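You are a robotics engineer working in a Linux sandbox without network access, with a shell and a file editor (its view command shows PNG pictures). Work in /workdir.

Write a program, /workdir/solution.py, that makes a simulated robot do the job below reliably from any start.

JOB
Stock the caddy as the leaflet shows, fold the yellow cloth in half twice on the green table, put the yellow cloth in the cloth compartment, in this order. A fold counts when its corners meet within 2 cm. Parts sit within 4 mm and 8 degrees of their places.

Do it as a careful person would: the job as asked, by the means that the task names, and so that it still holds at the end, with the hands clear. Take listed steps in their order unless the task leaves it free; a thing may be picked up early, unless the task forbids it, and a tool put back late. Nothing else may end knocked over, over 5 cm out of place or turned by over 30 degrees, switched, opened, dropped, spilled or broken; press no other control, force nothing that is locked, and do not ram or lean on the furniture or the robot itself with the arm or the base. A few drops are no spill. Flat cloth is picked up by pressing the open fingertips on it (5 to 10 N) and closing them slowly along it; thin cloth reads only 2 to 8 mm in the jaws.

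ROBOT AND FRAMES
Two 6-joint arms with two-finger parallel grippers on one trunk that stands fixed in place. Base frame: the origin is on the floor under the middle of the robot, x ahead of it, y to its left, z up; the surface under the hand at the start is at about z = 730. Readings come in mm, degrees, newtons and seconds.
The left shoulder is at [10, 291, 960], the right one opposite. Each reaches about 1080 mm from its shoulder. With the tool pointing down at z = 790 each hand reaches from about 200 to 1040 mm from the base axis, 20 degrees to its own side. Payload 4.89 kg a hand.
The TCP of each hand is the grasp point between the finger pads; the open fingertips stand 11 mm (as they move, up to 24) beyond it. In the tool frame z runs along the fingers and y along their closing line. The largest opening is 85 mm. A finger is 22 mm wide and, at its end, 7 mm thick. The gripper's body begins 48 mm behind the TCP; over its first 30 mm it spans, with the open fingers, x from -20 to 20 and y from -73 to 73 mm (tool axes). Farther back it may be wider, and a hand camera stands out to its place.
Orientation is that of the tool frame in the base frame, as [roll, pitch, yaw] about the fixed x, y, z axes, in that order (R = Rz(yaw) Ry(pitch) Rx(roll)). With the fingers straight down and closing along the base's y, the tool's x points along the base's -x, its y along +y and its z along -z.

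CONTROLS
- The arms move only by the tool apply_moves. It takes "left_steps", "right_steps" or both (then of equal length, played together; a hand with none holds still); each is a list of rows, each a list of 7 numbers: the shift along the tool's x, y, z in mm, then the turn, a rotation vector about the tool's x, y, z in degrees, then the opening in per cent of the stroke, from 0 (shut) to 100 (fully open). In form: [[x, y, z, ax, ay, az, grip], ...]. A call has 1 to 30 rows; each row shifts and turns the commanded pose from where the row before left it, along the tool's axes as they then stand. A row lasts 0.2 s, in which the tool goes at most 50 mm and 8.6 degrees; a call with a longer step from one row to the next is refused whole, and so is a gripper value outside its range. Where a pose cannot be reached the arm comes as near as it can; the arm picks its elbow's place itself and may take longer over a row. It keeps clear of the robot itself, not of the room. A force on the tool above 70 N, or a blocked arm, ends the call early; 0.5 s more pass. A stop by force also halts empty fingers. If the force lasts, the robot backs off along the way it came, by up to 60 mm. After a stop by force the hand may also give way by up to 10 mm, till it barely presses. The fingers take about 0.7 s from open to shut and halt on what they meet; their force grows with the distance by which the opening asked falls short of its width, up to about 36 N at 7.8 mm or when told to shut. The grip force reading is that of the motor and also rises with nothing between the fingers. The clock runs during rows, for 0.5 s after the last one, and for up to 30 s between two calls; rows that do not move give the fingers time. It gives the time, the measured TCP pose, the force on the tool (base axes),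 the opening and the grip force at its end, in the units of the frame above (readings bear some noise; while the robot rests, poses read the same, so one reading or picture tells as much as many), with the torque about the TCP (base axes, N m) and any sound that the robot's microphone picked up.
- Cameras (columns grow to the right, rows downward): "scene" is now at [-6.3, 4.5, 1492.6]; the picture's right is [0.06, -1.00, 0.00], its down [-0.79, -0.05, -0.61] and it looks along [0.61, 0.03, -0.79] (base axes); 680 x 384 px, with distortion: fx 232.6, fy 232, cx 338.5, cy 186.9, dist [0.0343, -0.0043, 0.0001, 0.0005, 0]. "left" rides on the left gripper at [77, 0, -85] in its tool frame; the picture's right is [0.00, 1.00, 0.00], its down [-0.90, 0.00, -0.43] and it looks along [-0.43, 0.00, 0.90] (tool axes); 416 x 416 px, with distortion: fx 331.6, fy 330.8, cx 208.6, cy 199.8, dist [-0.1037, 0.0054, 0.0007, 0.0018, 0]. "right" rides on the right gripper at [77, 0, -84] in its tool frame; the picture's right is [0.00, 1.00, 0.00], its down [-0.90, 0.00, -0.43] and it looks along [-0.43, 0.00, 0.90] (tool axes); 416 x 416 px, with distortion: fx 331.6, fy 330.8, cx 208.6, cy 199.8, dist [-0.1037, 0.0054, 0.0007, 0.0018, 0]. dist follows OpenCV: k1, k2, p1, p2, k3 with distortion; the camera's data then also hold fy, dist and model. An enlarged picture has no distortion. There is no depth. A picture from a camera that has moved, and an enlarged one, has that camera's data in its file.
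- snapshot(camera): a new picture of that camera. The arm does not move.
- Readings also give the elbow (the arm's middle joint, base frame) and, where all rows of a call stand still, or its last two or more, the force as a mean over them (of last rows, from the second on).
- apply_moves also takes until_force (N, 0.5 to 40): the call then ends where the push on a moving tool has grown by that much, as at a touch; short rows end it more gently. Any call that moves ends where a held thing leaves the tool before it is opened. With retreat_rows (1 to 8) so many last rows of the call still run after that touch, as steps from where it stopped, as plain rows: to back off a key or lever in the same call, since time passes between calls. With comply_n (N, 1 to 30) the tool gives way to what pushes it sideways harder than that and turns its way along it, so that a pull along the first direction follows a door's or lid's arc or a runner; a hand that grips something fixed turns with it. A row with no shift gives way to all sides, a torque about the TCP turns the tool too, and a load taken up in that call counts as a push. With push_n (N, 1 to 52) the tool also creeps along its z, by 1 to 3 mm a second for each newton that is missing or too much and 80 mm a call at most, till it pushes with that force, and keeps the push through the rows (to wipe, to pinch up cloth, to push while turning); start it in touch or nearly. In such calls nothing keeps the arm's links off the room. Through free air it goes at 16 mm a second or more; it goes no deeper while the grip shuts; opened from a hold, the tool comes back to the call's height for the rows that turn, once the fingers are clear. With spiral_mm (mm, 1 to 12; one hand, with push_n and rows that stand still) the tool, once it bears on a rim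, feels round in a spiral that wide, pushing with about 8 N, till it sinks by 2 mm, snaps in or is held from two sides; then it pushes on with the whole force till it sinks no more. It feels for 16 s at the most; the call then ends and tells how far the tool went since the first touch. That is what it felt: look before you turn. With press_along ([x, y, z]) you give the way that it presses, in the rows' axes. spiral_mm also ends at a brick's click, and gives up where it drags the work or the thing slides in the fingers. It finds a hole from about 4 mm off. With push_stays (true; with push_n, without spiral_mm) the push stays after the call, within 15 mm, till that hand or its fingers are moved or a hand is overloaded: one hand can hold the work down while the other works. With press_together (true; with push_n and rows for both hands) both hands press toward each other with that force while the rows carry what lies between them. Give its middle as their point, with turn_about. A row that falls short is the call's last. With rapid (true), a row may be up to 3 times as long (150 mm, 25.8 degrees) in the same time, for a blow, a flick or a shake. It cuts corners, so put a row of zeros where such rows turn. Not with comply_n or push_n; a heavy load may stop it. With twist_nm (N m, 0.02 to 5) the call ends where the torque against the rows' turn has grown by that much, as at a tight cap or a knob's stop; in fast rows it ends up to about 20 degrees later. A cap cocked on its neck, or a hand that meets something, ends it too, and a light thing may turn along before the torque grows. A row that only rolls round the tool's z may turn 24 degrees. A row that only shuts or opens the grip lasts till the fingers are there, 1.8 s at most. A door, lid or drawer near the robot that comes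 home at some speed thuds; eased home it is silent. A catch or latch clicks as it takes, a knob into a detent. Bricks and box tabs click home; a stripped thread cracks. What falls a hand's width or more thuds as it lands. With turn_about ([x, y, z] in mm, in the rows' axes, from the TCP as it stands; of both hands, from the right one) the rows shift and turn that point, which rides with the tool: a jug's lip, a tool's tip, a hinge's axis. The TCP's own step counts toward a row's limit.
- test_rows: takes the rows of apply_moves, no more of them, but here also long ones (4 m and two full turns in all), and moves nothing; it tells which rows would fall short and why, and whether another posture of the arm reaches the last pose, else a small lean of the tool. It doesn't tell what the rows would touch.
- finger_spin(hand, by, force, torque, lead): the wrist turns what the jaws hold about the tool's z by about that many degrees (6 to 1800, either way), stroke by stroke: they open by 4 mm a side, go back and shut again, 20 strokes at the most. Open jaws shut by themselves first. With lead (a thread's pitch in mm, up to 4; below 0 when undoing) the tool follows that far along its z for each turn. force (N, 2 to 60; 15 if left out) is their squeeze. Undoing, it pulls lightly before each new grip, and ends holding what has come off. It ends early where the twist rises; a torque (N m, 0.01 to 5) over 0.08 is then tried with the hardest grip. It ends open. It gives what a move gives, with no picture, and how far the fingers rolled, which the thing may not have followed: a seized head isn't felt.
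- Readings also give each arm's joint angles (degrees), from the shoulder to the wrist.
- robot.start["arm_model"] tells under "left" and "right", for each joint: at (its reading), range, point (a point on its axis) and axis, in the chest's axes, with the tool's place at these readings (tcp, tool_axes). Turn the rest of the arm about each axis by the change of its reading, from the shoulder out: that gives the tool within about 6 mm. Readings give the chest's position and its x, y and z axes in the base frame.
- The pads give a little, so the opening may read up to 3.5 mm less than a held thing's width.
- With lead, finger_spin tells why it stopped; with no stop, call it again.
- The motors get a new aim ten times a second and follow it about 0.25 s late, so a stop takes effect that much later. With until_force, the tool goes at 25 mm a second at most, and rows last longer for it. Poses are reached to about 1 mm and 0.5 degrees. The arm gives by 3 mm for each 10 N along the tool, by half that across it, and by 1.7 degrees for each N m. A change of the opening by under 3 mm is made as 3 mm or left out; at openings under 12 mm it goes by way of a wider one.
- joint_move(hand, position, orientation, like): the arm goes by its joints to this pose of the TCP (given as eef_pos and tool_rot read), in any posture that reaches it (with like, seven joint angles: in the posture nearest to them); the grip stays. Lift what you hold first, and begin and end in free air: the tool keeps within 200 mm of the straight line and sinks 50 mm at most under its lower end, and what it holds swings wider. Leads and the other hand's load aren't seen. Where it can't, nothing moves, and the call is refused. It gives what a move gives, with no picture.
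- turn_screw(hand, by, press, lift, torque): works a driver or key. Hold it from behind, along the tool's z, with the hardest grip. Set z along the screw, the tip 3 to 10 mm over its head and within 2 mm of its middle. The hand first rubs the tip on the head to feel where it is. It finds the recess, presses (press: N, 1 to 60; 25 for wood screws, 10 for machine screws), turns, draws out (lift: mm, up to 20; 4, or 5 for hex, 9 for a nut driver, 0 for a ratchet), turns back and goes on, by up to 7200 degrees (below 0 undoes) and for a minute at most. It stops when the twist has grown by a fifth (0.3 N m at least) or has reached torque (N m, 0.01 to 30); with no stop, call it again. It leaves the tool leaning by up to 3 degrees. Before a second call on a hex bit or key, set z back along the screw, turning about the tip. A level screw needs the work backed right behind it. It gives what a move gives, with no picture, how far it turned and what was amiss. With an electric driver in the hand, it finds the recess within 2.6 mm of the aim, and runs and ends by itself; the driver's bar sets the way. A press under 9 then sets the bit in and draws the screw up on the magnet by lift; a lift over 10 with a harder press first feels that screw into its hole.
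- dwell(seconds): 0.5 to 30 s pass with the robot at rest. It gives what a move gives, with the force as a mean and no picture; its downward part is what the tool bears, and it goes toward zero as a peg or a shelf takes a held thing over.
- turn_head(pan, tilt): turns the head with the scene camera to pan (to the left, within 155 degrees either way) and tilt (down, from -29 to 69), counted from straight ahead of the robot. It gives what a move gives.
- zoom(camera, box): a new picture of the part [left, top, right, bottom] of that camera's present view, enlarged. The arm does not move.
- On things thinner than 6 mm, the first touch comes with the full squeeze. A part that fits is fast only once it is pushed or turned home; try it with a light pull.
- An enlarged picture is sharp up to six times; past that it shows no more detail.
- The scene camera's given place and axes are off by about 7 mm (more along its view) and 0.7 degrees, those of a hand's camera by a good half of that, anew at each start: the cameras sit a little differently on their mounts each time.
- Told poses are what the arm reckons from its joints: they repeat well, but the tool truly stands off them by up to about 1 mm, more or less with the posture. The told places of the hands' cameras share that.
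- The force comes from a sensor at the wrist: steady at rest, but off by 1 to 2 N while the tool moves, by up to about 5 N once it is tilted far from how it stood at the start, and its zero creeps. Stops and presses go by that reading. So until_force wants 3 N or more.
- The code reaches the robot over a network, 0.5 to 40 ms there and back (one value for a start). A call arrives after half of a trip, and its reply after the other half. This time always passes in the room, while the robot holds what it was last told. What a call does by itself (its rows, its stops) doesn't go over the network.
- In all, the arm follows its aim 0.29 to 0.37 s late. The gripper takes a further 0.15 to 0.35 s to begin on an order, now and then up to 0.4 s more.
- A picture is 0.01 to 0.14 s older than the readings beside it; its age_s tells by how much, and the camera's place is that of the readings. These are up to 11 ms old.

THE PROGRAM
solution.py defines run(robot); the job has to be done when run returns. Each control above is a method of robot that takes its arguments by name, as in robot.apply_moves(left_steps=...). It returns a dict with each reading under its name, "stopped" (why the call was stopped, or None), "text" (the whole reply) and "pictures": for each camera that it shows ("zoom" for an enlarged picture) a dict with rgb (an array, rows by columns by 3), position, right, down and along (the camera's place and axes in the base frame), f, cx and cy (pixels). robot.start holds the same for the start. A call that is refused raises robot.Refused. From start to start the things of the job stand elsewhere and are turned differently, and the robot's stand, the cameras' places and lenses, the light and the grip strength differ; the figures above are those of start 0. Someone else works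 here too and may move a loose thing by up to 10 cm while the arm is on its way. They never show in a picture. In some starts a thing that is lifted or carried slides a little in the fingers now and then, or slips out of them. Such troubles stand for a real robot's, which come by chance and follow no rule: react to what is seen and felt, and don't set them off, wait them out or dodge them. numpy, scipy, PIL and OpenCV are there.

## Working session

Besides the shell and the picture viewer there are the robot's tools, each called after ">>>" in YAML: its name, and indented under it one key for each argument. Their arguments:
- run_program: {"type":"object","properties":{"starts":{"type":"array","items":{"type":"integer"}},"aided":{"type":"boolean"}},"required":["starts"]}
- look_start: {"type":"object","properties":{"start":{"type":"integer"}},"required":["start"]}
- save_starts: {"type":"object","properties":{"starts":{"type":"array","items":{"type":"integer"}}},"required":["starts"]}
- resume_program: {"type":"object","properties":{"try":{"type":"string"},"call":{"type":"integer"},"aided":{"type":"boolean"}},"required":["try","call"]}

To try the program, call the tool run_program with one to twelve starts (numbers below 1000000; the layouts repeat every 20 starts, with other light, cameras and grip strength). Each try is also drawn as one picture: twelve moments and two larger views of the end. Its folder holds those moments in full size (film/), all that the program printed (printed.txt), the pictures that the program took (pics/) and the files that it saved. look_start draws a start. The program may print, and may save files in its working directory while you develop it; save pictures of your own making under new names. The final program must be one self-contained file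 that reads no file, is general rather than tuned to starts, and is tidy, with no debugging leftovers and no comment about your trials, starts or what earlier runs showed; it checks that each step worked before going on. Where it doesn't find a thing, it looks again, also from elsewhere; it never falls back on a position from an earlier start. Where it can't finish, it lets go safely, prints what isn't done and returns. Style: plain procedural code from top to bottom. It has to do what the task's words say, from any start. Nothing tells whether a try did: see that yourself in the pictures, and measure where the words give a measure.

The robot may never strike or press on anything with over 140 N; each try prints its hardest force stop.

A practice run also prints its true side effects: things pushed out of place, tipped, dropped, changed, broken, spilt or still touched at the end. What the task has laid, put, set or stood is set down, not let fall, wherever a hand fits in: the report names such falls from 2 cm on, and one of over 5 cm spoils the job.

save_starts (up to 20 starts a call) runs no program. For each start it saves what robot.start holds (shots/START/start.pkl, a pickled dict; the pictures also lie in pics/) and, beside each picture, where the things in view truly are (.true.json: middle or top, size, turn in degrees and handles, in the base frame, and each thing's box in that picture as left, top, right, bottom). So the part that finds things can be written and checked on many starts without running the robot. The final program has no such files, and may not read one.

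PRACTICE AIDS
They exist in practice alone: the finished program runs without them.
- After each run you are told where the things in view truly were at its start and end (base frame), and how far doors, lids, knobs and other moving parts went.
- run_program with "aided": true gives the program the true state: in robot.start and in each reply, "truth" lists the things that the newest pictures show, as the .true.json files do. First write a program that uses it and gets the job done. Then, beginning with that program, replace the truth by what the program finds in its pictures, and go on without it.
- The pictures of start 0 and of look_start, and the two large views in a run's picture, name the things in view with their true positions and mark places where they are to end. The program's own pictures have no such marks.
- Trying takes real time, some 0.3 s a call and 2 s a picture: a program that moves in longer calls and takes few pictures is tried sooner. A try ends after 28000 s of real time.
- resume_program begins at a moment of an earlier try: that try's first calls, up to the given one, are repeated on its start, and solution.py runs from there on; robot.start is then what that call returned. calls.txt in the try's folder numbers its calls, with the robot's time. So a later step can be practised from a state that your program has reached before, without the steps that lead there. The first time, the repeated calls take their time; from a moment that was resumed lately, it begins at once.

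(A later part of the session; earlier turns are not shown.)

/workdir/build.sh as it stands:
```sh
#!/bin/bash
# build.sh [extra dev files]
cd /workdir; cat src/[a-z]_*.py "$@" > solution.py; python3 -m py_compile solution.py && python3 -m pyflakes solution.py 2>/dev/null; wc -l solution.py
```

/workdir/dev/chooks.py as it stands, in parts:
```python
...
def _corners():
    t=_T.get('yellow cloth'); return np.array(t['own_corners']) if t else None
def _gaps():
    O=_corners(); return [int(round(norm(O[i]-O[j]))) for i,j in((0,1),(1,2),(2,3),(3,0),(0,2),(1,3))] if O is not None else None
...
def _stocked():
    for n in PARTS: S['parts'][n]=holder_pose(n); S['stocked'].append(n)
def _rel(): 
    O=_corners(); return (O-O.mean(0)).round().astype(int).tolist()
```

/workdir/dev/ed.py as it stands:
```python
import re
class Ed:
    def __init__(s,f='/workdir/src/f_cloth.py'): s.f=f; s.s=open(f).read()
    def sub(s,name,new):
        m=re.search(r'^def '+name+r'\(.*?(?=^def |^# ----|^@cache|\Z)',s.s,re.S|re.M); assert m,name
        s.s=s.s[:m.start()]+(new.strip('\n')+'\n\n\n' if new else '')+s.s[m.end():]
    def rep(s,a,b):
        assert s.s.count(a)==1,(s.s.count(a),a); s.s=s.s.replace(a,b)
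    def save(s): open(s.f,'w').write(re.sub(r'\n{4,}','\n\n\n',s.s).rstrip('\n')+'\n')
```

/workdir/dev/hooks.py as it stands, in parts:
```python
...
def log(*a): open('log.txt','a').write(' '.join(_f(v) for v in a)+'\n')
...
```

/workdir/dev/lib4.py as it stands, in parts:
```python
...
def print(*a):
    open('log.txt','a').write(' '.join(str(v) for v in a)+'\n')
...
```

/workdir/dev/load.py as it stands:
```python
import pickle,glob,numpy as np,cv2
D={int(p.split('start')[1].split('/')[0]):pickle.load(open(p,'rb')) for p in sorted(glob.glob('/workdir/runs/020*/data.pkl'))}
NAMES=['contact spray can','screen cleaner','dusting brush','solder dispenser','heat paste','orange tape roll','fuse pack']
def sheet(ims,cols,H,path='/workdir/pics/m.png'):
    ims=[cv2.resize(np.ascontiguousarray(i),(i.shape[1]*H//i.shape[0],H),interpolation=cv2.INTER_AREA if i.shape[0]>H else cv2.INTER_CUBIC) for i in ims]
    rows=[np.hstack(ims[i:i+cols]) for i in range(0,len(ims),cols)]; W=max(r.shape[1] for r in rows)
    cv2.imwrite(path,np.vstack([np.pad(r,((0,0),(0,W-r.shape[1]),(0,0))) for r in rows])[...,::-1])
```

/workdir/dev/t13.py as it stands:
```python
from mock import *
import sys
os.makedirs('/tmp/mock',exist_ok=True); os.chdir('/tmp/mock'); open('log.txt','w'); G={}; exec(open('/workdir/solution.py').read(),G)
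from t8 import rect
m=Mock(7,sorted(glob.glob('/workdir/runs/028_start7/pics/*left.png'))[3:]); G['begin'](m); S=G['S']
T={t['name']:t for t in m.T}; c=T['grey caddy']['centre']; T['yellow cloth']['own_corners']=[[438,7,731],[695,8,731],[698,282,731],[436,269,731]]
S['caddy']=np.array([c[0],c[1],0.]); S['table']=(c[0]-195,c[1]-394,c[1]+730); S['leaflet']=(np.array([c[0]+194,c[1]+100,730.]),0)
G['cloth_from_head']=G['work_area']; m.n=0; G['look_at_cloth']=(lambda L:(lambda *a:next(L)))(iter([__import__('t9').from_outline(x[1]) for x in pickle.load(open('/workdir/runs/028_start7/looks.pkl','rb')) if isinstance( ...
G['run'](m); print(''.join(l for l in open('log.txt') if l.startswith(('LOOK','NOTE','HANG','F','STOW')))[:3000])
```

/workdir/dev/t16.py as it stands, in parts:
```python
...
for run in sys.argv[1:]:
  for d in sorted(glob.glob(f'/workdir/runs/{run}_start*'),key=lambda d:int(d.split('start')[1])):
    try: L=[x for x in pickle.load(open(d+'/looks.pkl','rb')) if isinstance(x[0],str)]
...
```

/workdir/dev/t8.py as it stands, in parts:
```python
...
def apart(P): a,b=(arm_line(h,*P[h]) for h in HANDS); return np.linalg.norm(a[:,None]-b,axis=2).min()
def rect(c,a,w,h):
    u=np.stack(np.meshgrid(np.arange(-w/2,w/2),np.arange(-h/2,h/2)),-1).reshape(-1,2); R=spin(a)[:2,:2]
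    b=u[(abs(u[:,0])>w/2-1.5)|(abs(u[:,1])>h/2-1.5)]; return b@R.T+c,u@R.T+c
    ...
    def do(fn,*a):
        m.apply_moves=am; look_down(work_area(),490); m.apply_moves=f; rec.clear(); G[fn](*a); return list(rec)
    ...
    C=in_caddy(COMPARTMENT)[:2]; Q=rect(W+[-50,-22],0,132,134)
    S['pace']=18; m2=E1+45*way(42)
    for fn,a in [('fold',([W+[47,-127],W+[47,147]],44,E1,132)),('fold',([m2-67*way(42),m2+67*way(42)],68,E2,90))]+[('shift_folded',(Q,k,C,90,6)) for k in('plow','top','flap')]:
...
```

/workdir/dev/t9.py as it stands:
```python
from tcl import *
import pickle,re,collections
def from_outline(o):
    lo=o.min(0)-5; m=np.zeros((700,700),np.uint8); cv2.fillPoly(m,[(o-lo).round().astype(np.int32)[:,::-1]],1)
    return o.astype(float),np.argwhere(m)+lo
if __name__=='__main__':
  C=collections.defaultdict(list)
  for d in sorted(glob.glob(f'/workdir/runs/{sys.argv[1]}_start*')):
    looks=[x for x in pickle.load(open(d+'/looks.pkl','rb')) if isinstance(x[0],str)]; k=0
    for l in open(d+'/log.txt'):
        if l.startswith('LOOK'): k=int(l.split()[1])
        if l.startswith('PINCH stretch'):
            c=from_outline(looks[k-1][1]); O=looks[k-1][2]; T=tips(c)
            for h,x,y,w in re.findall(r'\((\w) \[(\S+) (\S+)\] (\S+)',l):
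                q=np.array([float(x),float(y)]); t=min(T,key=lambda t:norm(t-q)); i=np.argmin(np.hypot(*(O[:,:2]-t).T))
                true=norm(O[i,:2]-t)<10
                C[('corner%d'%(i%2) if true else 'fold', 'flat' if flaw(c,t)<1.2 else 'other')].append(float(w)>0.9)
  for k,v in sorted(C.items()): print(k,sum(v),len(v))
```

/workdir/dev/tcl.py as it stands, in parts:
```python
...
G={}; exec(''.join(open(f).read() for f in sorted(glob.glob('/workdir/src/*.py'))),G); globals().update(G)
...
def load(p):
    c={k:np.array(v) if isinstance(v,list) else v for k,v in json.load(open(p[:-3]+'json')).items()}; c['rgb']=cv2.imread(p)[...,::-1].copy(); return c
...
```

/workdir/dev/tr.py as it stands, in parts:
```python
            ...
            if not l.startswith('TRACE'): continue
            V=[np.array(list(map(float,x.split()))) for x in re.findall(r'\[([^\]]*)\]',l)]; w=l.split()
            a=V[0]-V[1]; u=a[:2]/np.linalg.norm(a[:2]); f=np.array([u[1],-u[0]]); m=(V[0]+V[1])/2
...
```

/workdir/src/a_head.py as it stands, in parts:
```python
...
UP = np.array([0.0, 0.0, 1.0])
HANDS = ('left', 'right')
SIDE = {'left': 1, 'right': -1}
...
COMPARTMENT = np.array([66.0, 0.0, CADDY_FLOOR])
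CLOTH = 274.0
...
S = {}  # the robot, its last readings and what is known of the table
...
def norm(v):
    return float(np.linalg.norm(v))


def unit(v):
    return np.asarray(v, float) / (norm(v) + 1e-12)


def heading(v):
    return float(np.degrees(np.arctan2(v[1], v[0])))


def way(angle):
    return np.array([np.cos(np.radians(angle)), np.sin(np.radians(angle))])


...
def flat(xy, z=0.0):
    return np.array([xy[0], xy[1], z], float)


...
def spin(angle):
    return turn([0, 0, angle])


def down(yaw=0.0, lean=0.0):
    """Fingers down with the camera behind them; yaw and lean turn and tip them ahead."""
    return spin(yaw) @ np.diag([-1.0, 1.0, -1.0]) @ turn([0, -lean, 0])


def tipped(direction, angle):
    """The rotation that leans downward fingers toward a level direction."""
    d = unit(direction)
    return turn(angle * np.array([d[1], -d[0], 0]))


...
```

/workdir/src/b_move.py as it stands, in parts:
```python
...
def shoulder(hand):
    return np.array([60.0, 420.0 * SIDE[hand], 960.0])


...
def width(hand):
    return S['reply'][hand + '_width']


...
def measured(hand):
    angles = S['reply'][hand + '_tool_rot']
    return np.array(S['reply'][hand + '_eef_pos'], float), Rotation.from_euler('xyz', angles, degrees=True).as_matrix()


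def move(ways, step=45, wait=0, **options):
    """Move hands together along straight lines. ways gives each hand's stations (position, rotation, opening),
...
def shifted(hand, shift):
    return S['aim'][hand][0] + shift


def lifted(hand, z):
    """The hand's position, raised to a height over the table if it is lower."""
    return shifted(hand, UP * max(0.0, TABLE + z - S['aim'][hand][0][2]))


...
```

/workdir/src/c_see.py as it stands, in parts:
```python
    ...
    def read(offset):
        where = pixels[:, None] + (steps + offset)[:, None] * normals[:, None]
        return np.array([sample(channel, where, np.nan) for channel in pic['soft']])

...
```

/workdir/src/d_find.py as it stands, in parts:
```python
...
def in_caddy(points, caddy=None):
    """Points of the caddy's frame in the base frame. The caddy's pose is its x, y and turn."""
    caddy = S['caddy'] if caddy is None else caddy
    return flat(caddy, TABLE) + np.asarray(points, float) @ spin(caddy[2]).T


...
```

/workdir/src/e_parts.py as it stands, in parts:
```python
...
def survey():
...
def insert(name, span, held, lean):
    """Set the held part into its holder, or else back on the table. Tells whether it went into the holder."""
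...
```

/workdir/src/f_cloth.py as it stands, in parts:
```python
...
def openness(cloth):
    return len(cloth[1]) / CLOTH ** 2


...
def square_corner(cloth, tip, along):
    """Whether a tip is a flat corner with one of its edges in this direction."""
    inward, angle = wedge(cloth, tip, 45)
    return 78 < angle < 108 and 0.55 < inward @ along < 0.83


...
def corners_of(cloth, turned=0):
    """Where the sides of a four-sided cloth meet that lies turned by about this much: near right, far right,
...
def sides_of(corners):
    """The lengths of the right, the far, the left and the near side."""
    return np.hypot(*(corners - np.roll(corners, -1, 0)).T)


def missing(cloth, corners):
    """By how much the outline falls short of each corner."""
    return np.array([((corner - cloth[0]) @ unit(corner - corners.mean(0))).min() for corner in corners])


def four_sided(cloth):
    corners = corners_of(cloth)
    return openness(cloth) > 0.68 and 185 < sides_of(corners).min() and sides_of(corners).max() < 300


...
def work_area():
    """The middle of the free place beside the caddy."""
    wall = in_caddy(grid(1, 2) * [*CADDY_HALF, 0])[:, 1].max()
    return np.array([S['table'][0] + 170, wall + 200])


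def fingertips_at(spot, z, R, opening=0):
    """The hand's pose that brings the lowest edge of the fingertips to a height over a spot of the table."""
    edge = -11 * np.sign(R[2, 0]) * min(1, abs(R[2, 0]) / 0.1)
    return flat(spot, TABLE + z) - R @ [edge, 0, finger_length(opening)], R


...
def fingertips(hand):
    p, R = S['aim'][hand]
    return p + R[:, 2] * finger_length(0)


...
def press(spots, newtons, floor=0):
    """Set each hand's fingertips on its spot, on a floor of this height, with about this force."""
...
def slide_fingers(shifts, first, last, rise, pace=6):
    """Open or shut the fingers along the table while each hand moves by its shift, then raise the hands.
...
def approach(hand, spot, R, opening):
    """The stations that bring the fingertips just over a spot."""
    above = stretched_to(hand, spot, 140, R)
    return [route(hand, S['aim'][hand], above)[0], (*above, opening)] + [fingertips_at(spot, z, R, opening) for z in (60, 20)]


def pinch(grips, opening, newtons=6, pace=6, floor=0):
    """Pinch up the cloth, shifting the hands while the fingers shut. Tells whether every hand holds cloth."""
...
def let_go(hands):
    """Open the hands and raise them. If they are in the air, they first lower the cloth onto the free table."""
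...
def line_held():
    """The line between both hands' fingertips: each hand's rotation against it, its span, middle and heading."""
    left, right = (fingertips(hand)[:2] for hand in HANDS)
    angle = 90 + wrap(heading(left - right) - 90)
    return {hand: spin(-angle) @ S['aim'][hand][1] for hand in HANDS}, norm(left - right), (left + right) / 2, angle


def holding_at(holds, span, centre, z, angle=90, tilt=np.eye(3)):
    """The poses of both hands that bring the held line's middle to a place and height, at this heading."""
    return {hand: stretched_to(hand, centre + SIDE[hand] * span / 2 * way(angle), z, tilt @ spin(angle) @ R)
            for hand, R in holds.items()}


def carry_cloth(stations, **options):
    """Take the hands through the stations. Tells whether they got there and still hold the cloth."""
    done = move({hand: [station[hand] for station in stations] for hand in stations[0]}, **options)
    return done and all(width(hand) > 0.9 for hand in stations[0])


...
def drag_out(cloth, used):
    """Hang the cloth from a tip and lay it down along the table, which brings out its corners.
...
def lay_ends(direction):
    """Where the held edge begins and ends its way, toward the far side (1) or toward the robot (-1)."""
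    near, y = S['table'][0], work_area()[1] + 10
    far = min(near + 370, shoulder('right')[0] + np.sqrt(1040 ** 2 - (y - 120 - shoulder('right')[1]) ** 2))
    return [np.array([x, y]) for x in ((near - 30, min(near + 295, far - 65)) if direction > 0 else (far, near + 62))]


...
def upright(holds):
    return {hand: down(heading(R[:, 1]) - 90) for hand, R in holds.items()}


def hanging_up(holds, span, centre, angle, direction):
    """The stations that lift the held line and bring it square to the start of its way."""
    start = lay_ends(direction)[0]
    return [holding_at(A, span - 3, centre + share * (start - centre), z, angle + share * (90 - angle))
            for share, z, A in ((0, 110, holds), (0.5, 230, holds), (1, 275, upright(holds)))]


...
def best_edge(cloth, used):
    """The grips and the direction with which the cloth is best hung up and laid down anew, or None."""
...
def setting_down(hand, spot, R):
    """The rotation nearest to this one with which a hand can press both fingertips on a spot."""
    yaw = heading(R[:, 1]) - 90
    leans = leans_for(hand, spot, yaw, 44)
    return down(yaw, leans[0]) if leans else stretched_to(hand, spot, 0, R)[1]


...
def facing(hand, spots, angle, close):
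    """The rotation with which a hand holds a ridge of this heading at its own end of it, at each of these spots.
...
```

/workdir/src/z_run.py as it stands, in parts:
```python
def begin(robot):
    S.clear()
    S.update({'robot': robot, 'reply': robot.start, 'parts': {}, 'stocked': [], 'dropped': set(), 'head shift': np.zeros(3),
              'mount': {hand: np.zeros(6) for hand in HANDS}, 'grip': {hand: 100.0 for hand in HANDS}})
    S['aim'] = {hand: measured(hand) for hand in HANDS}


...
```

```bash
cd /workdir; grep -c STOP runs/029_start*/log.txt | tr '\n' ' '; grep -h STOP runs/029_start*/log.txt | awk '{print $4}' | sort | uniq -c; grep -h -B3 STOP runs/029_start0/log.txt runs/029_start11/log.txt | grep -v TRUTH | cut -c1-230 | head -40
```

```text
runs/029_start0/log.txt:5 runs/029_start1/log.txt:6 runs/029_start11/log.txt:17 runs/029_start13/log.txt:5 runs/029_start16/log.txt:5 runs/029_start17/log.txt:10 runs/029_start2/log.txt:10 runs/029_start3/log.txt:5 runs/029_start4/log.txt:7 runs/029_start7/log.txt:10 runs/029_start8/log.txt:10 runs/029_start9/log.txt:8      16 press:1206
      5 slide_fingers:1223
     77 stretch_edge:1431
#38 80.8 appl slide_fingers:1223 (l [575.4 234.1 761.1] F [0.20 0.00 -0.20] w 1.6 gf 36) (r [605.2 64.1 758.8] F [0.50 -0.20 -1.10] w 2.1 gf 36)
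PINCH pinch_tips True (l [573.5 243.6] 1.6 36) (r [607.9 54.1] 2.1 36)
#39 83.3 appl carry_cloth:1266 (l [540.3 247.9 1053.9] F [0.20 -0.30 -0.40] w 1.6 gf 36) (r [540.1 77.4 1054.2] F [0.90 0.00 -1.00] w 2.1 gf 35)
#40 85.3 appl stretch_edge:1431 (l [541.0 266.3 1054.3] F [0.70 -1.8 0.50] w 1.6 gf 36) (r [540.2 58.9 1053.4] F [-0.40 2.0 -0.80] w 2.1 gf 35) STOP 7 (left hand): the force on the tool changed by as much as was as
--
#61 129.8 appl slide_fingers:1223 (l [625.5 318.2 759.8] F [-0.10 -0.10 0.10] w 2.3 gf 4) (r [645.1 79.5 758.7] F [0.60 -0.40 -1.00] w 2.3 gf 5)
PINCH pinch_tips True (l [625.1 318.5] 2.3 4) (r [644.5 80.4] 2.3 5)
#62 132.3 appl carry_cloth:1266 (l [541.3 280.1 1054.1] F [0.70 -0.20 -0.70] w 2.3 gf 4) (r [541.6 45.6 1054.6] F [0.60 -0.10 -0.10] w 2.3 gf 5)
#63 133.9 appl stretch_edge:1431 (l [541.5 291.7 1053.9] F [0.40 -0.50 0.40] w 2.3 gf 4) (r [541.2 33.9 1054.7] F [0.90 0.00 -0.60] w 2.3 gf 5) STOP 5 (left hand): the force on the tool changed by as much as was as
--
#88 195.5 appl slide_fingers:1223 (l [553.9 295.3 760.0] F [0.70 -0.20 0.20] w 2.3 gf 5) (r [563.8 60.3 760.7] F [0.90 0.10 -0.70] w 2.1 gf 36)
PINCH pinch_tips True (l [554.3 295.5] 2.3 5) (r [563.1 60.5] 2.1 36)
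#89 198.0 appl carry_cloth:1266 (l [541.6 279.0 1053.6] F [0.40 -0.50 0.30] w 2.3 gf 5) (r [541.2 48.4 1054.5] F [0.50 -0.40 -0.10] w 2.1 gf 36)
#90 199.5 appl stretch_edge:1431 (l [541.4 287.2 1053.7] F [0.20 -1.40 -0.10] w 2.3 gf 5) (r [541.6 40.2 1054.7] F [0.40 2.8 0.00] w 2.1 gf 36) STOP 5 (right hand): the force on the tool changed by as much as was a
--
#114 256.8 appl slide_fingers:1223 (l [623.7 304.1 760.0] F [0.00 -0.10 0.50] w 2.3 gf 7) (r [632.7 67.6 760.2] F [1.20 -0.60 -0.20] w 2.3 gf 4)
PINCH pinch_tips True (l [622.9 304.3] 2.3 7) (r [632.6 67.3] 2.3 4)
#115 259.3 appl carry_cloth:1266 (l [540.5 281.3 1054.1] F [0.20 0.00 -0.10] w 2.3 gf 8) (r [542.1 46.4 1054.6] F [0.60 -0.10 -0.80] w 2.3 gf 4)
#116 260.5 appl stretch_edge:1431 (l [541.0 285.7 1054.0] F [0.60 -0.50 0.30] w 2.3 gf 8) (r [541.6 41.2 1054.4] F [0.30 0.50 0.60] w 2.3 gf 4) STOP 4 (right hand): the force on the tool changed by as much as was a
--
#139 310.6 appl slide_fingers:1223 (l [537.1 260.4 760.7] F [0.40 0.30 -0.10] w 2.1 gf 5) (r [550.8 32.7 761.2] F [0.90 0.40 0.50] w 2.1 gf 36)
PINCH pinch_tips True (l [537.3 270.8] 2.1 5) (r [550.9 32.8] 2.1 36)
#140 313.1 appl carry_cloth:1266 (l [541.3 273.7 1053.6] F [0.80 -0.10 -0.20] w 2.1 gf 5) (r [541.0 50.4 1054.9] F [0.70 -0.30 0.30] w 2.1 gf 36)
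#141 314.4 appl stretch_edge:1431 (l [541.2 279.5 1053.6] F [0.80 -0.30 -0.40] w 2.1 gf 4) (r [540.5 45.2 1054.6] F [0.30 0.20 0.00] w 2.1 gf 36) STOP 4 (right hand): the force on the tool changed by as much as was a
--
#40 80.7 appl slide_fingers:1223 (l [490.5 346.3 760.2] F [0.70 -0.30 -0.70] w 2.2 gf 4) (r [553.3 165.5 758.8] F [0.20 0.10 -0.50] w 1.9 gf 35)
PINCH pinch_tips True (l [490.1 346.3] 2.2 4) (r [558.1 155.7] 1.9 35)
#41 83.0 appl carry_cloth:1266 (l [486.0 357.7 1054.8] F [0.20 -0.20 0.10] w 2.2 gf 4) (r [485.0 168.3 1054.1] F [0.50 0.50 -0.50] w 1.9 gf 35)
#42 84.8 appl stretch_edge:1431 (l [486.6 373.7 1054.6] F [0.10 -1.7 1.00] w 2.2 gf 5) (r [485.2 152.9 1054.8] F [0.10 0.90 -0.30] w 1.9 gf 35) STOP 6 (left hand): the force on the tool changed by as much as was as
--
#51 100.2 appl unpinch:1272 (l [425.9 372.0 757.9] F [-0.60 0.00 -0.20] w 12.6 gf 0) (r [425.1 155.4 757.3] F [0.30 -0.20 -0.20] w 11.8 gf 0)
#52 101.2 appl press:1206 (l [425.0 371.0 755.5] F [-1.5 -0.70 2.0] w 12.6 gf 1) (r [425.7 155.4 754.3] F [0.20 -0.20 0.30] w 11.8 gf 0)
#53 102.2 appl press:1206 (l [425.0 370.6 756.4] F [0.00 0.10 2.3] w 12.6 gf 0) (r [425.6 155.3 754.2] F [0.40 1.10 2.2] w 11.8 gf 0)
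#54 103.7 appl press:1206 (l [426.5 370.8 755.8] F [-0.50 -0.30 0.90] w 12.9 gf 0) (r [425.5 155.2 754.2] F [-0.20 -0.40 1.7] w 11.8 gf 0) STOP 2 (left hand): the force on the tool passed its limit at 70 N (th
     TEXT stops so far: 1, the hardest at 70 N
#55 104.7 appl press:1206 (l [426.9 371.0 757.5] F [1.30 0.70 1.00] w 11.8 gf 1) (r [425.7 154.9 754.4] F [0.60 -0.20 -0.30] w 11.8 gf 0) STOP 2 (left hand): the force on the tool passed its limit at 70 N (th
     TEXT stops so far: 2, the hardest at 70 N
#56 105.7 appl press:1206 (l [427.5 370.8 755.3] F [1.20 -0.10 5.3] w 11.8 gf 0) (r [426.9 154.8 754.2] F [-0.40 -1.20 2.4] w 11.8 gf 0) STOP 2 (left hand): the force on the tool passed its limit at 70 N (th
--
     TEXT stops so far: 3, the hardest at 70 N
```

```bash
cd /workdir/dev; cat > t17.py <<'E'
from tcl import *
from t9 import from_outline
import pickle,re
for run in sys.argv[1:]:
  for d in sorted(glob.glob(f'/workdir/runs/{run}_start*'),key=lambda d:int(d.split('start')[1])):
    try: L=[x for x in pickle.load(open(d+'/looks.pkl','rb')) if isinstance(x[0],str)]
    except Exception: continue
    grips={}; k=0
    for l in open(d+'/log.txt'):
        if l.startswith('LOOK'): k=int(l.split()[1])
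        if l.startswith('PINCH'): grips.setdefault(k,[]).extend((l.split()[1][:1],np.array(list(map(float,x.split())))) for x in re.findall(r'\[([^\]]*)\]',l))
    for j in (0,1,2,3):
      out=[]; any_=0
      for k,x in enumerate(L):
        c=from_outline(x[1]); O=x[2]
        if O is None: continue
        g=[(np.linalg.norm(q-O[j,:2]),t) for t,q in grips.get(k+1,[])]; g=min(g) if g else (999,''); g='%s%d'%(g[1],g[0]) if g[0]<60 else ''
        st='.'
        if openness(c)>.72:
            C=corners_of(c); i=int(np.argmin(np.hypot(*(C-O[j,:2]).T))); dist=np.linalg.norm(C[i]-O[j,:2]); m=missing(c,C)[i]
            st='E%d'%(O[j,2]-730) if m>=9 and 18<dist<33 and 0.42<m/dist<0.75 else ('o' if dist<11 else '?'); any_+=st[0]=='E'
        out.append(st+(' '+g if g else ''))
      if any_: print(d[-11:].replace('_start',' '),'c',j,'|'.join(out))
E
python3 t17.py 027 028 029 030
```

```text
/028 1 c 1 . d41|.|.|E1|.|?|.|?|.|.|. p14|?|E1|.|.
/028 4 c 1 .|. p13|. p19|?|?|?|?|?|?|?|?|?|o|E1|?|o|o|o|?|E1 p19|?|?|?|?
028 10 c 1 . d41|. p33|.|.|. p25|?|E0|?|?|?|?|?|o|?|E1|?|?|?|?|o|o|E1|?|o
028 11 c 3 .|. p25|? p19|?|o|o|o|o|o p25|?|E1|?|?|?|.|. p19|.
028 12 c 3 .|. p17|. p10|.|. p13|o|?|?|E-32|E-32|o|o|o|o|o|o|o|.|. s24|.|.
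028 13 c 0 . d24|. p30|.|? p19|.|?|?|? p7|.|. p11|.|.|. p11|?|E1|?|?
028 13 c 3 .|.|. p25|o|. p22|o|o|o|. p24|.|.|.|. p24|?|E5|E5|o
028 16 c 1 .|. p25|.|?|?|?|?|?|?|?|?|?|?|?|?|?|E25|E25|E25|?
/029 0 c 3 .|. p25|o|o|o p38|E1|E1|E1|o|o p25|o|.|.|. s51|.|.
/029 1 c 1 . d41|.|.|E1 p17|?|E1|E1|E1|E1|.|.|.|. s53|.
/029 1 c 3 . d49|. p33|. p26|?|o p25|o p39|o p38|E1|?|.|.|.|.|.
/029 4 c 1 .|.|. p38|?|E1|E1|E1 p16|?|?|E1|.|.|.|.|.
029 11 c 1 . d38|. p52|.|.|.|.|.|. p16|?|E0|.|.|.|.|.
029 11 c 3 .|. p39|. p25|. p38|. p25|. d15|.|.|E0 p14|?|.|.|.|.|.
/030 0 c 1 . d42|.|.|.|?|? p49|?|E0 p25|?|?|.|.|.|.
/030 0 c 3 .|.|. p53|.|o p51|?|E12 p42|?|E9 p40|?|.|.|.|.
/030 1 c 1 . d41|. p25|.|E1 p36|?|o p46|?|o p47|o|o p47|o|o p48|o|o|. p24
/030 1 c 3 . d50|. p53|. p26|?|o|?|E1 p32|E1|o p47|?|o p51|?|o p50|?|. p51
/030 2 c 1 .|. p28|.|. p43|.|? p44|?|E15 p41|E16|E16 p40|?|? p42|?|? p43
/030 2 c 3 .|.|.|.|. p55|o|? p48|?|o p51|?|o p53|?|o p51|E1
/030 3 c 3 .|. p29|. p7|.|? p50|?|o p47|E1|? p46|E9|? p46|E10|.|. p23|.
/030 6 c 1 . d40|.|.|. p53|?|o|.|.|.|.|. p18|.|E1 p34|?|? p33|?
/030 7 c 1 .|.|.|o|.|.|. d25|.|. p48|?|E1 p34|E1|E1 p33|?|E1 p34
030 11 c 1 . d38|. p14|. p55|o|o p54|o|.|.|.|.|. p44|. p19|.|. p14|?|? p36|E1
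030 11 c 3 .|. p54|.|? p55|?|o|.|.|.|.|.|. p13|.|. p56|? p47|?|E1 p40
030 14 c 1 . d50|. p17|.|.|.|. p29|. p13|?|? p31|?|E1 p34|?|E1 p34|?|.|.
030 14 c 2 .|.|. d33|. p18|.|.|.|? p47|?|o p42|E10|? p44|?|?|. p49|.
```

```bash
cd /workdir; cp src/f_cloth.py dev/f_cloth_030.py; python3 - <<'E'
import sys; sys.path.insert(0,'dev')
from ed import Ed
e=Ed()
e.sub('unpinch','''
def unpinch(spots, ahead):
    """Let two ridges go and draw them flat: the fingers press on both sides of each and slide ahead as they open."""
    move({hand: [(shifted(hand, UP * 3), None, S['wipe']), (None,), (None,)] for hand in spots})
    press(spots, 6)
    slide_fingers({hand: 38 * ahead for hand in spots}, S['wipe'], S['wipe'] + 40, 90, 8)
''')
e.rep("((near - 30, min(near + 295, far - 65)) if direction > 0 else (far, near + 62))","((near - 30, min(near + 295, far - 70)) if direction > 0 else (far, near + 70))")
e.rep("end + inset * other + 44 * direction","end + inset * other + 34 * direction")
e.rep("np.clip(2 * cuts[pair] + 14, 30, 60)","np.clip(2 * cuts[pair] + 10, S['inset'], 50)")
e.rep("[30 * square_corner(","[S['inset'] * square_corner(")
e.rep("(spot + 20 * direction * way(angle + 90), options[0]","(spot + 14 * direction * way(angle + 90), options[0]")
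e.sub('stretch_edge','''
def stretch_edge(grips, direction):
    """Hang the cloth from an edge, draw that taut and lay the cloth down. Gives the places where it was held."""
    start, end = lay_ends(direction)
    ahead, places = np.array([direction, 0.0]), [grips[hand][0] for hand in HANDS]
    if pinch_tips(grips, direction):
        holds, span, centre, angle = line_held()
        if carry_cloth(hanging_up(holds, span, centre, angle, direction), wait=1):
            move({hand: [(shifted(hand, [0, SIDE[hand] * max(8, 155 - span / 2), 0]),)] for hand in HANDS}, step=4, until_force=3)
            holds, span = upright(holds), line_held()[1] - 5
            spots = {hand: end + [0, SIDE[hand] * span / 2] for hand in HANDS}
            turned = {hand: setting_down(hand, spots[hand], spin(90) @ holds[hand]) for hand in HANDS}
            laying = [holding_at(holds, span, start + x * ahead, z) for x, z in ((20, 242), (100, 208), (175, 150))]
            laying += [{hand: fingertips_at(spots[hand] + x * ahead, z, turned[hand]) for hand in HANDS}
                       for x, z in ((-30, 40), (0, 24), (-15, 4))]
            if carry_cloth(laying, step=30):
                unpinch({hand: spot - 15 * ahead for hand, spot in spots.items()}, ahead)
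                return [spot + 30 * ahead for spot in spots.values()]
        places = [fingertips(hand)[:2] for hand in HANDS]
    let_go(HANDS)
    return places


def skew(corners):
    """How far the far edge is shifted to the left of the near one, measured against the right and the left side."""
    return (norm(corners[2] - corners[0]) - norm(corners[3] - corners[1])) / np.sqrt(2)


def square_up(corners):
    """Draw a skewed cloth square: press on the ends of its short diagonal and slide the hands apart."""
    ends = corners[[3, 1] if skew(corners) > 0 else [2, 0]]
    along = unit(ends[0] - ends[1])
    spots = {hand: end - SIDE[hand] * 48 * along for hand, end in zip(HANDS, ends)}
    turned = {hand: setting_down(hand, spot, down(heading(spot - shoulder(hand)[:2]))) for hand, spot in spots.items()}
    if move({hand: approach(hand, spots[hand], turned[hand], 32) for hand in HANDS}, wait=1):
        press(spots, 5)
        move({hand: [(shifted(hand, SIDE[hand] * flat(along) * (4 + abs(skew(corners)) * 0.6)),)] for hand in HANDS}, step=3)
    move({hand: [(lifted(hand, 90),)] for hand in HANDS})
''')
e.sub('middle_line','''
def lies_flat(cloth, allowance):
    corners = corners_of(cloth)
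    return four_sided(cloth) and missing(cloth, corners).max() < 8 and sides_of(corners).min() > 263 - allowance
''')
e.sub('spread','''
def spread(cloth):
    """Work the cloth until it lies flat and square, and give its corners."""
    used, best, idle = [], 0, 0
    for attempt in range(30):
        best, idle = max(best, openness(cloth)), 0 if openness(cloth) > best + 0.04 else idle + 1
        plan = idle < 3 + 3 * (best > 0.75) and best_edge(cloth, used)
        if plan:
            used = stretch_edge(*plan)
        else:
            used, best = drag_out(cloth, used), 0
        cloth = look_at_cloth(work_area())
        allowance = 2 * max(0, attempt - 4)
        for _ in range(2):
            if lies_flat(cloth, allowance + 8) and abs(skew(corners_of(cloth))) > 5:
                square_up(corners_of(cloth))
                cloth = look_at_cloth(work_area())
        if lies_flat(cloth, allowance):
            return corners_of(cloth)
    raise RuntimeError("the yellow cloth didn't come to lie flat")
''')
e.sub('fold','''
def laying_down(length, sweep):
    """The way of a held crease, as distances from its end, heights and leans. It sweeps the hems back along the
    table and then keeps the cloth, which hangs by this length, taut while it comes down."""
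    arc = [(length * (1 - np.sin(angle)) + drag, length * np.cos(angle), lean)
           for angle, drag, lean in zip(np.radians([28, 48, 70]), (22, 17, 9), (0, 0, 21))]
    return [(length + sweep + 12, length + 20, 0), (length + sweep, length - 6, 0), *arc, (0, 12, 35)]


def fold(corners, opening, end, final, sweep):
    """Lift the cloth by its middle line and lay it down doubled, with the crease toward the robot.
    end and final are where the crease is to lie and its heading."""
    line = corners[:2].mean(0), corners[2:].mean(0)
    along, close = unit(line[1] - line[0]), norm(line[1] - line[0]) < 200
    spots = {'left': line[1] - (26 if close else 16) * along, 'right': line[0] + (8 if close else 16) * along}
    if not pinch({hand: (spot, facing(hand, [spot], heading(along), close), (0, 0)) for hand, spot in spots.items()}, opening, 9):
        return let_go(HANDS)
    holds, span, centre, angle = line_held()
    length, ahead = CLOTH / 2 - opening / 2 + 5, way(final + 90)
    for k, path in enumerate(_paths(length, sweep)):
        stations = [holding_at(holds if close else upright(holds), span - 3, end - back * ahead, z, final, tipped(-ahead, lean))
                    for back, z, lean in path]
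        first = holding_at(holds, span - 3, centre, 150, angle) if k == 0 else holding_at(holds if close else upright(holds), span - 3, end - 60 * ahead, 110, final)
        if not (carry_cloth([first, stations[0]], step=30, wait=2) and carry_cloth(stations[1:], step=S['pace'], wait=1)):
            return let_go(HANDS)
    off = flat(ahead) * (opening / 2 + 14)
    move({hand: [(shifted(hand, UP * 4), None, 16), (None,), (None,), (shifted(hand, off + UP * 24),),
                 (shifted(hand, off + UP * 120),)] for hand in HANDS}, step=20)
''')
e.sub('shift_folded','''
def shift_folded(quarter, end, final, path):
    """Take the folded cloth by its crease, with one finger of each hand on the table, and lay it down along a path."""
    corners = corners_of(quarter)
    along = unit(corners[3] - corners[0])
    inward, ahead = way(heading(along) - 90), way(final + 90)
    opening = S['plow']
    spots = {'left': corners[3] - 26 * along + (opening / 2 - 6) * inward, 'right': corners[0] + 8 * along + (opening / 2 - 6) * inward}
    ends = {hand: end + SIDE[hand] * 50 * way(final) for hand in HANDS}
    grips = {hand: (spot, facing(hand, [spot, ends[hand]], heading(along), True), opening / 2 * inward) for hand, spot in spots.items()}
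    if not pinch(grips, opening, 9, floor=3):
        return let_go(HANDS)
    holds, span, centre, angle = line_held()
    stations = [holding_at(holds, span - 3, end - back * ahead, z, final, tipped(-ahead, lean)) for back, z, lean in path]
    lift = [holding_at(holds, span - 3, centre + 30 * inward, 70, angle), holding_at(holds, span - 3, centre + 80 * inward, 165, angle),
            holding_at(holds, span - 3, end - path[0][0] * ahead, 165, final)]
    if not (carry_cloth(lift + stations[:1], step=30, wait=2) and carry_cloth(stations[1:], step=S['pace'], wait=1)):
        return let_go(HANDS)
    move({hand: [(shifted(hand, UP * 4), None, 22), (None,), (None,), (lifted(hand, 150),)] for hand in HANDS}, step=20)
''')
e.save()
E
cat > dev/r_flat.py <<'E'
_lac=look_at_cloth
def _capped(*a):
    if S['reply']['time']>430 and not S.get('flat'): raise RuntimeError('dev cap')
    return _lac(*a)
look_at_cloth=_capped
_lf=lies_flat
def lies_flat(c,a): return _lf(c,a) or (S['reply']['time']>340 and four_sided(c) and sides_of(corners_of(c)).min()>245)
_call2=call
def call(control,**kw):
    r=_call2(control,**kw); f=_sys._getframe(2).f_code.co_name
    if control=='apply_moves' and f not in('press','look_down','go') and _corners() is not None:
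        log('TRACE',_N[0],r['time'],f,*[measured(h)[0]+measured(h)[1][:,2]*24 for h in HANDS],*_corners(),*[width(h) for h in HANDS])
    return r
_pe=pinch_tips
def pinch_tips(g,d): log('NOTE edge',d,['ridge' if norm(x[2])<1 else 'tip' for x in g.values()]); return _pe(g,d)
_sq=square_up
def square_up(C): log('NOTE square',skew(C),_gaps()); _sq(C); log('NOTE squared',_gaps())
def _paths(h,sweep):
    L=h-6; old=[(s*(L+47),z,l) for s,z,l in [(0.9,L+26,0),(0.72,L-14,0),(0.22,38,21),(0,12,35)]]
    return [laying_down(h,sweep),old,laying_down(h,sweep)]
def run(robot):
    begin(robot); survey(); _stocked(); v=int(robot.start['left_eef_pos'][0]*10)%12
    S['wipe']=(18,24)[v%2]; S['pace']=(18,36)[v//2%2]; S['inset']=(18,28)[v//6]; S['plow']=44; log('NOTE variant',v,'wipe',S['wipe'],'pace',S['pace'],'inset',S['inset'])
    W=work_area()
    try: C=spread(look_at_cloth())
    except RuntimeError as e: log('NOTE',e); return
    S['flat']=True; log('FLAT',S['reply']['time'],_gaps(),skew(C))
    fold(C,44,W+[-72,0],132,22); strip=look_at_cloth(W,4); log('FOLD1',S['reply']['time'],_gaps())
    fold(corners_of(strip,-48),68,W+[-110,-22],90,60); quarter=look_at_cloth(W,8); log('FOLD2',S['reply']['time'],_gaps(),_rel())
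    for k in (3,4):
        S['plow']=(32,44)[(k+v)%2]; h=133-S['plow']+32
        shift_folded(quarter,W+[-120,-31],90,[(b,z,-l*.5) for b,z,l in laying_down(h,60)]); quarter=look_at_cloth(W,8); log('FOLD%d'%k,S['plow'],S['reply']['time'],_gaps(),_rel())
        if S['reply']['time']>440: break
    S['plow']=(44,32)[v//3%2]; h=133-S['plow']+32; rim=v%3>0
    path=[(160,h+30,0),(160,h+8,0),(110,h+4,0),(66,h-28,0),(30,52,-12),(0,14,-20)] if rim else [(120,h+26,0),(116,h+2,0),(62,h-8,0),(28,h-38,0),(6,46,-12),(0,14,-20)]
    shift_folded(quarter,in_caddy([19,-9,0])[:2],S['caddy'][2]+90,path); look_at_cloth(in_caddy(COMPARTMENT)[:2],14)
    log('STOW',rim,S['plow'],S['reply']['time'],_gaps(),_rel(),_corners().mean(0)-in_caddy(COMPARTMENT))
E
./build.sh dev/hooks.py dev/chooks.py dev/r_flat.py; cd dev; python3 - <<'E'
import re
s=open('t8.py').read()
i=s.index("    S['pace']=18")
s=s[:i]+'''    S['pace']=18; S['plow']=44; m2=E1+45*way(42); G['_paths']=lambda h,w:[laying_down(h,w)]; h=121
    F=corners_of(rect(W+[47,10],0,274,274)); F[:,0]+=[0,0,6,6][::1][0]; F2=F+[[0,0],[0,12],[0,12],[0,0]]; F3=F-[[0,0],[0,12],[0,12],[0,0]]
    rimp=[(160,h+30,0),(160,h+8,0),(110,h+4,0),(66,h-28,0),(30,52,-12),(0,14,-20)]
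    for fn,a in [('square_up',(F2,)),('square_up',(F3,)),('fold',(F,44,E1,132,22)),('fold',(corners_of(rect(m2,-48,274,134),-48),68,W+[-110,-22],90,60)),('shift_folded',(Q,in_caddy([19,-9,0])[:2],90,rimp)),('shift_folded',(Q,W+[-120,-31],90,[(b,z,-l*.5) for b,z,l in laying_down(h,60)]))]:
        r=do(fn,*a); print('  ',fn,*[r[0]]+r[-4:])
'''
open('t8.py','w').write(s)
E
python3 t8.py; python3 t13.py
```

```text
1693 solution.py
11 [553. -40.   0.]
   square_up (264, 764, 18, 37) (264, 764, 18, 37) (275, 745, 18, 30) (280, 745, 20, 23) (296, 751, 20, 34)
   square_up (210, 624, 18, 63) (210, 624, 18, 63) (210, 601, 12, 61) (215, 597, 13, 56) (231, 596, 13, 62)
   fold (236, 674, 127, 73) (236, 652, 127, 70) (224, 785, 127, 79) (237, 784, 88, 27) (237, 509, 88, 27)
   fold (143, 603, 141, 89) (144, 561, 141, 97) (135, 623, 141, 80) (144, 616, 88, 17) (144, 451, 87, 20)
   shift_folded (146, 595, 87, 30) (146, 507, 87, 8) (144, 713, 88, 3) (144, 706, 83, -11) (144, 656, 82, -11)
   shift_folded (146, 595, 87, 30) (146, 507, 87, 8) (144, 627, 88, 3) (144, 615, 87, 17) (144, 531, 87, 21)
13 [753.  10.   0.]
   square_up (270, 801, 21, 28) (279, 802, 12, 19) (279, 802, 12, 18) (285, 804, 13, 12) (301, 802, 13, 34)
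   square_up (207, 788, 20, 64) (207, 788, 20, 64) (207, 770, 9, 61) (212, 766, 9, 56) (228, 764, 9, 57)
   fold (267, 794, 119, 52) (267, 787, 119, 46) (245, 812, 119, 56) (225, 805, 85, 33) (225, 682, 83, 32)
   fold (138, 753, 144, 101) (140, 714, 144, 97) (140, 787, 144, 70) (144, 786, 94, 17) (144, 602, 95, 20)
   shift_folded (146, 745, 93, 30) (146, 684, 93, 8) (144, 791, 93, 3) (144, 795, 81, -11) (144, 802, 80, -11)
   shift_folded (146, 745, 93, 30) (146, 684, 93, 8) (144, 797, 93, 3) (144, 797, 92, 17) (144, 710, 92, 21)
9 [ 753. -140.    0.]
   square_up (257, 770, 12, 42) (270, 760, 12, 35) (270, 760, 12, 34) (275, 763, 12, 26) (290, 764, 12, 38)
   square_up (223, 786, 9, 61) (223, 786, 9, 61) (223, 723, 9, 61) (228, 729, 10, 54) (243, 735, 10, 54)
   fold (240, 785, 113, 73) (240, 742, 113, 70) (225, 795, 113, 79) (228, 793, 76, 27) (227, 585, 74, 27)
   fold (143, 786, 131, 101) (144, 601, 131, 97) (135, 731, 131, 80) (144, 724, 81, 17) (144, 490, 77, 20)
   shift_folded (146, 778, 78, 30) (146, 589, 79, 8) (144, 796, 92, 3) (156, 797, 92, -11) (164, 799, 92, -11)
   shift_folded (146, 778, 78, 30) (146, 589, 79, 8) (144, 736, 80, 3) (144, 724, 80, 17) (144, 625, 79, 21)
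NOTE variant 1 wipe 24 pace 18 inset 18
NOTE edge 1 (tip tip)
NOTE edge -1 (ridge tip)
NOTE edge -1 (ridge ridge)
NOTE edge 1 (ridge ridge)
NOTE edge -1 (ridge ridge)
NOTE square 24.4 (257 274 262 262 378 368)
NOTE squared (257 274 262 262 378 368)
NOTE edge 1 (ridge ridge)
FLAT 204.1 (257 274 262 262 378 368) -4.9
FOLD1 233.4 (257 274 262 262 378 368)
FOLD2 269.8 (257 274 262 262 378 368) ((-129 -134 0) (128 -134 0) (131 140 0) (-131 128 0))
FOLD3 32 290.6 (257 274 262 262 378 368) ((-129 -134 0) (128 -134 0) (131 140 0) (-131 128 0))
FOLD4 44 308.8 (257 274 262 262 378 368) ((-129 -134 0) (128 -134 0) (131 140 0) (-131 128 0))
STOW True 44 327.4 (257 274 262 262 378 368) ((-129 -134 0) (128 -134 0) (131 140 0) (-131 128 0)) [-102.2 281.5 -5.0]
```

```bash
cd /workdir; sed -i 's/W+\[-110,-22\]/W+[-110,-8]/; s/W+\[-120,-31\]/W+[-120,-17]/' dev/r_flat.py; ./build.sh dev/hooks.py dev/chooks.py dev/r_flat.py
```

```text
1693 solution.py
```

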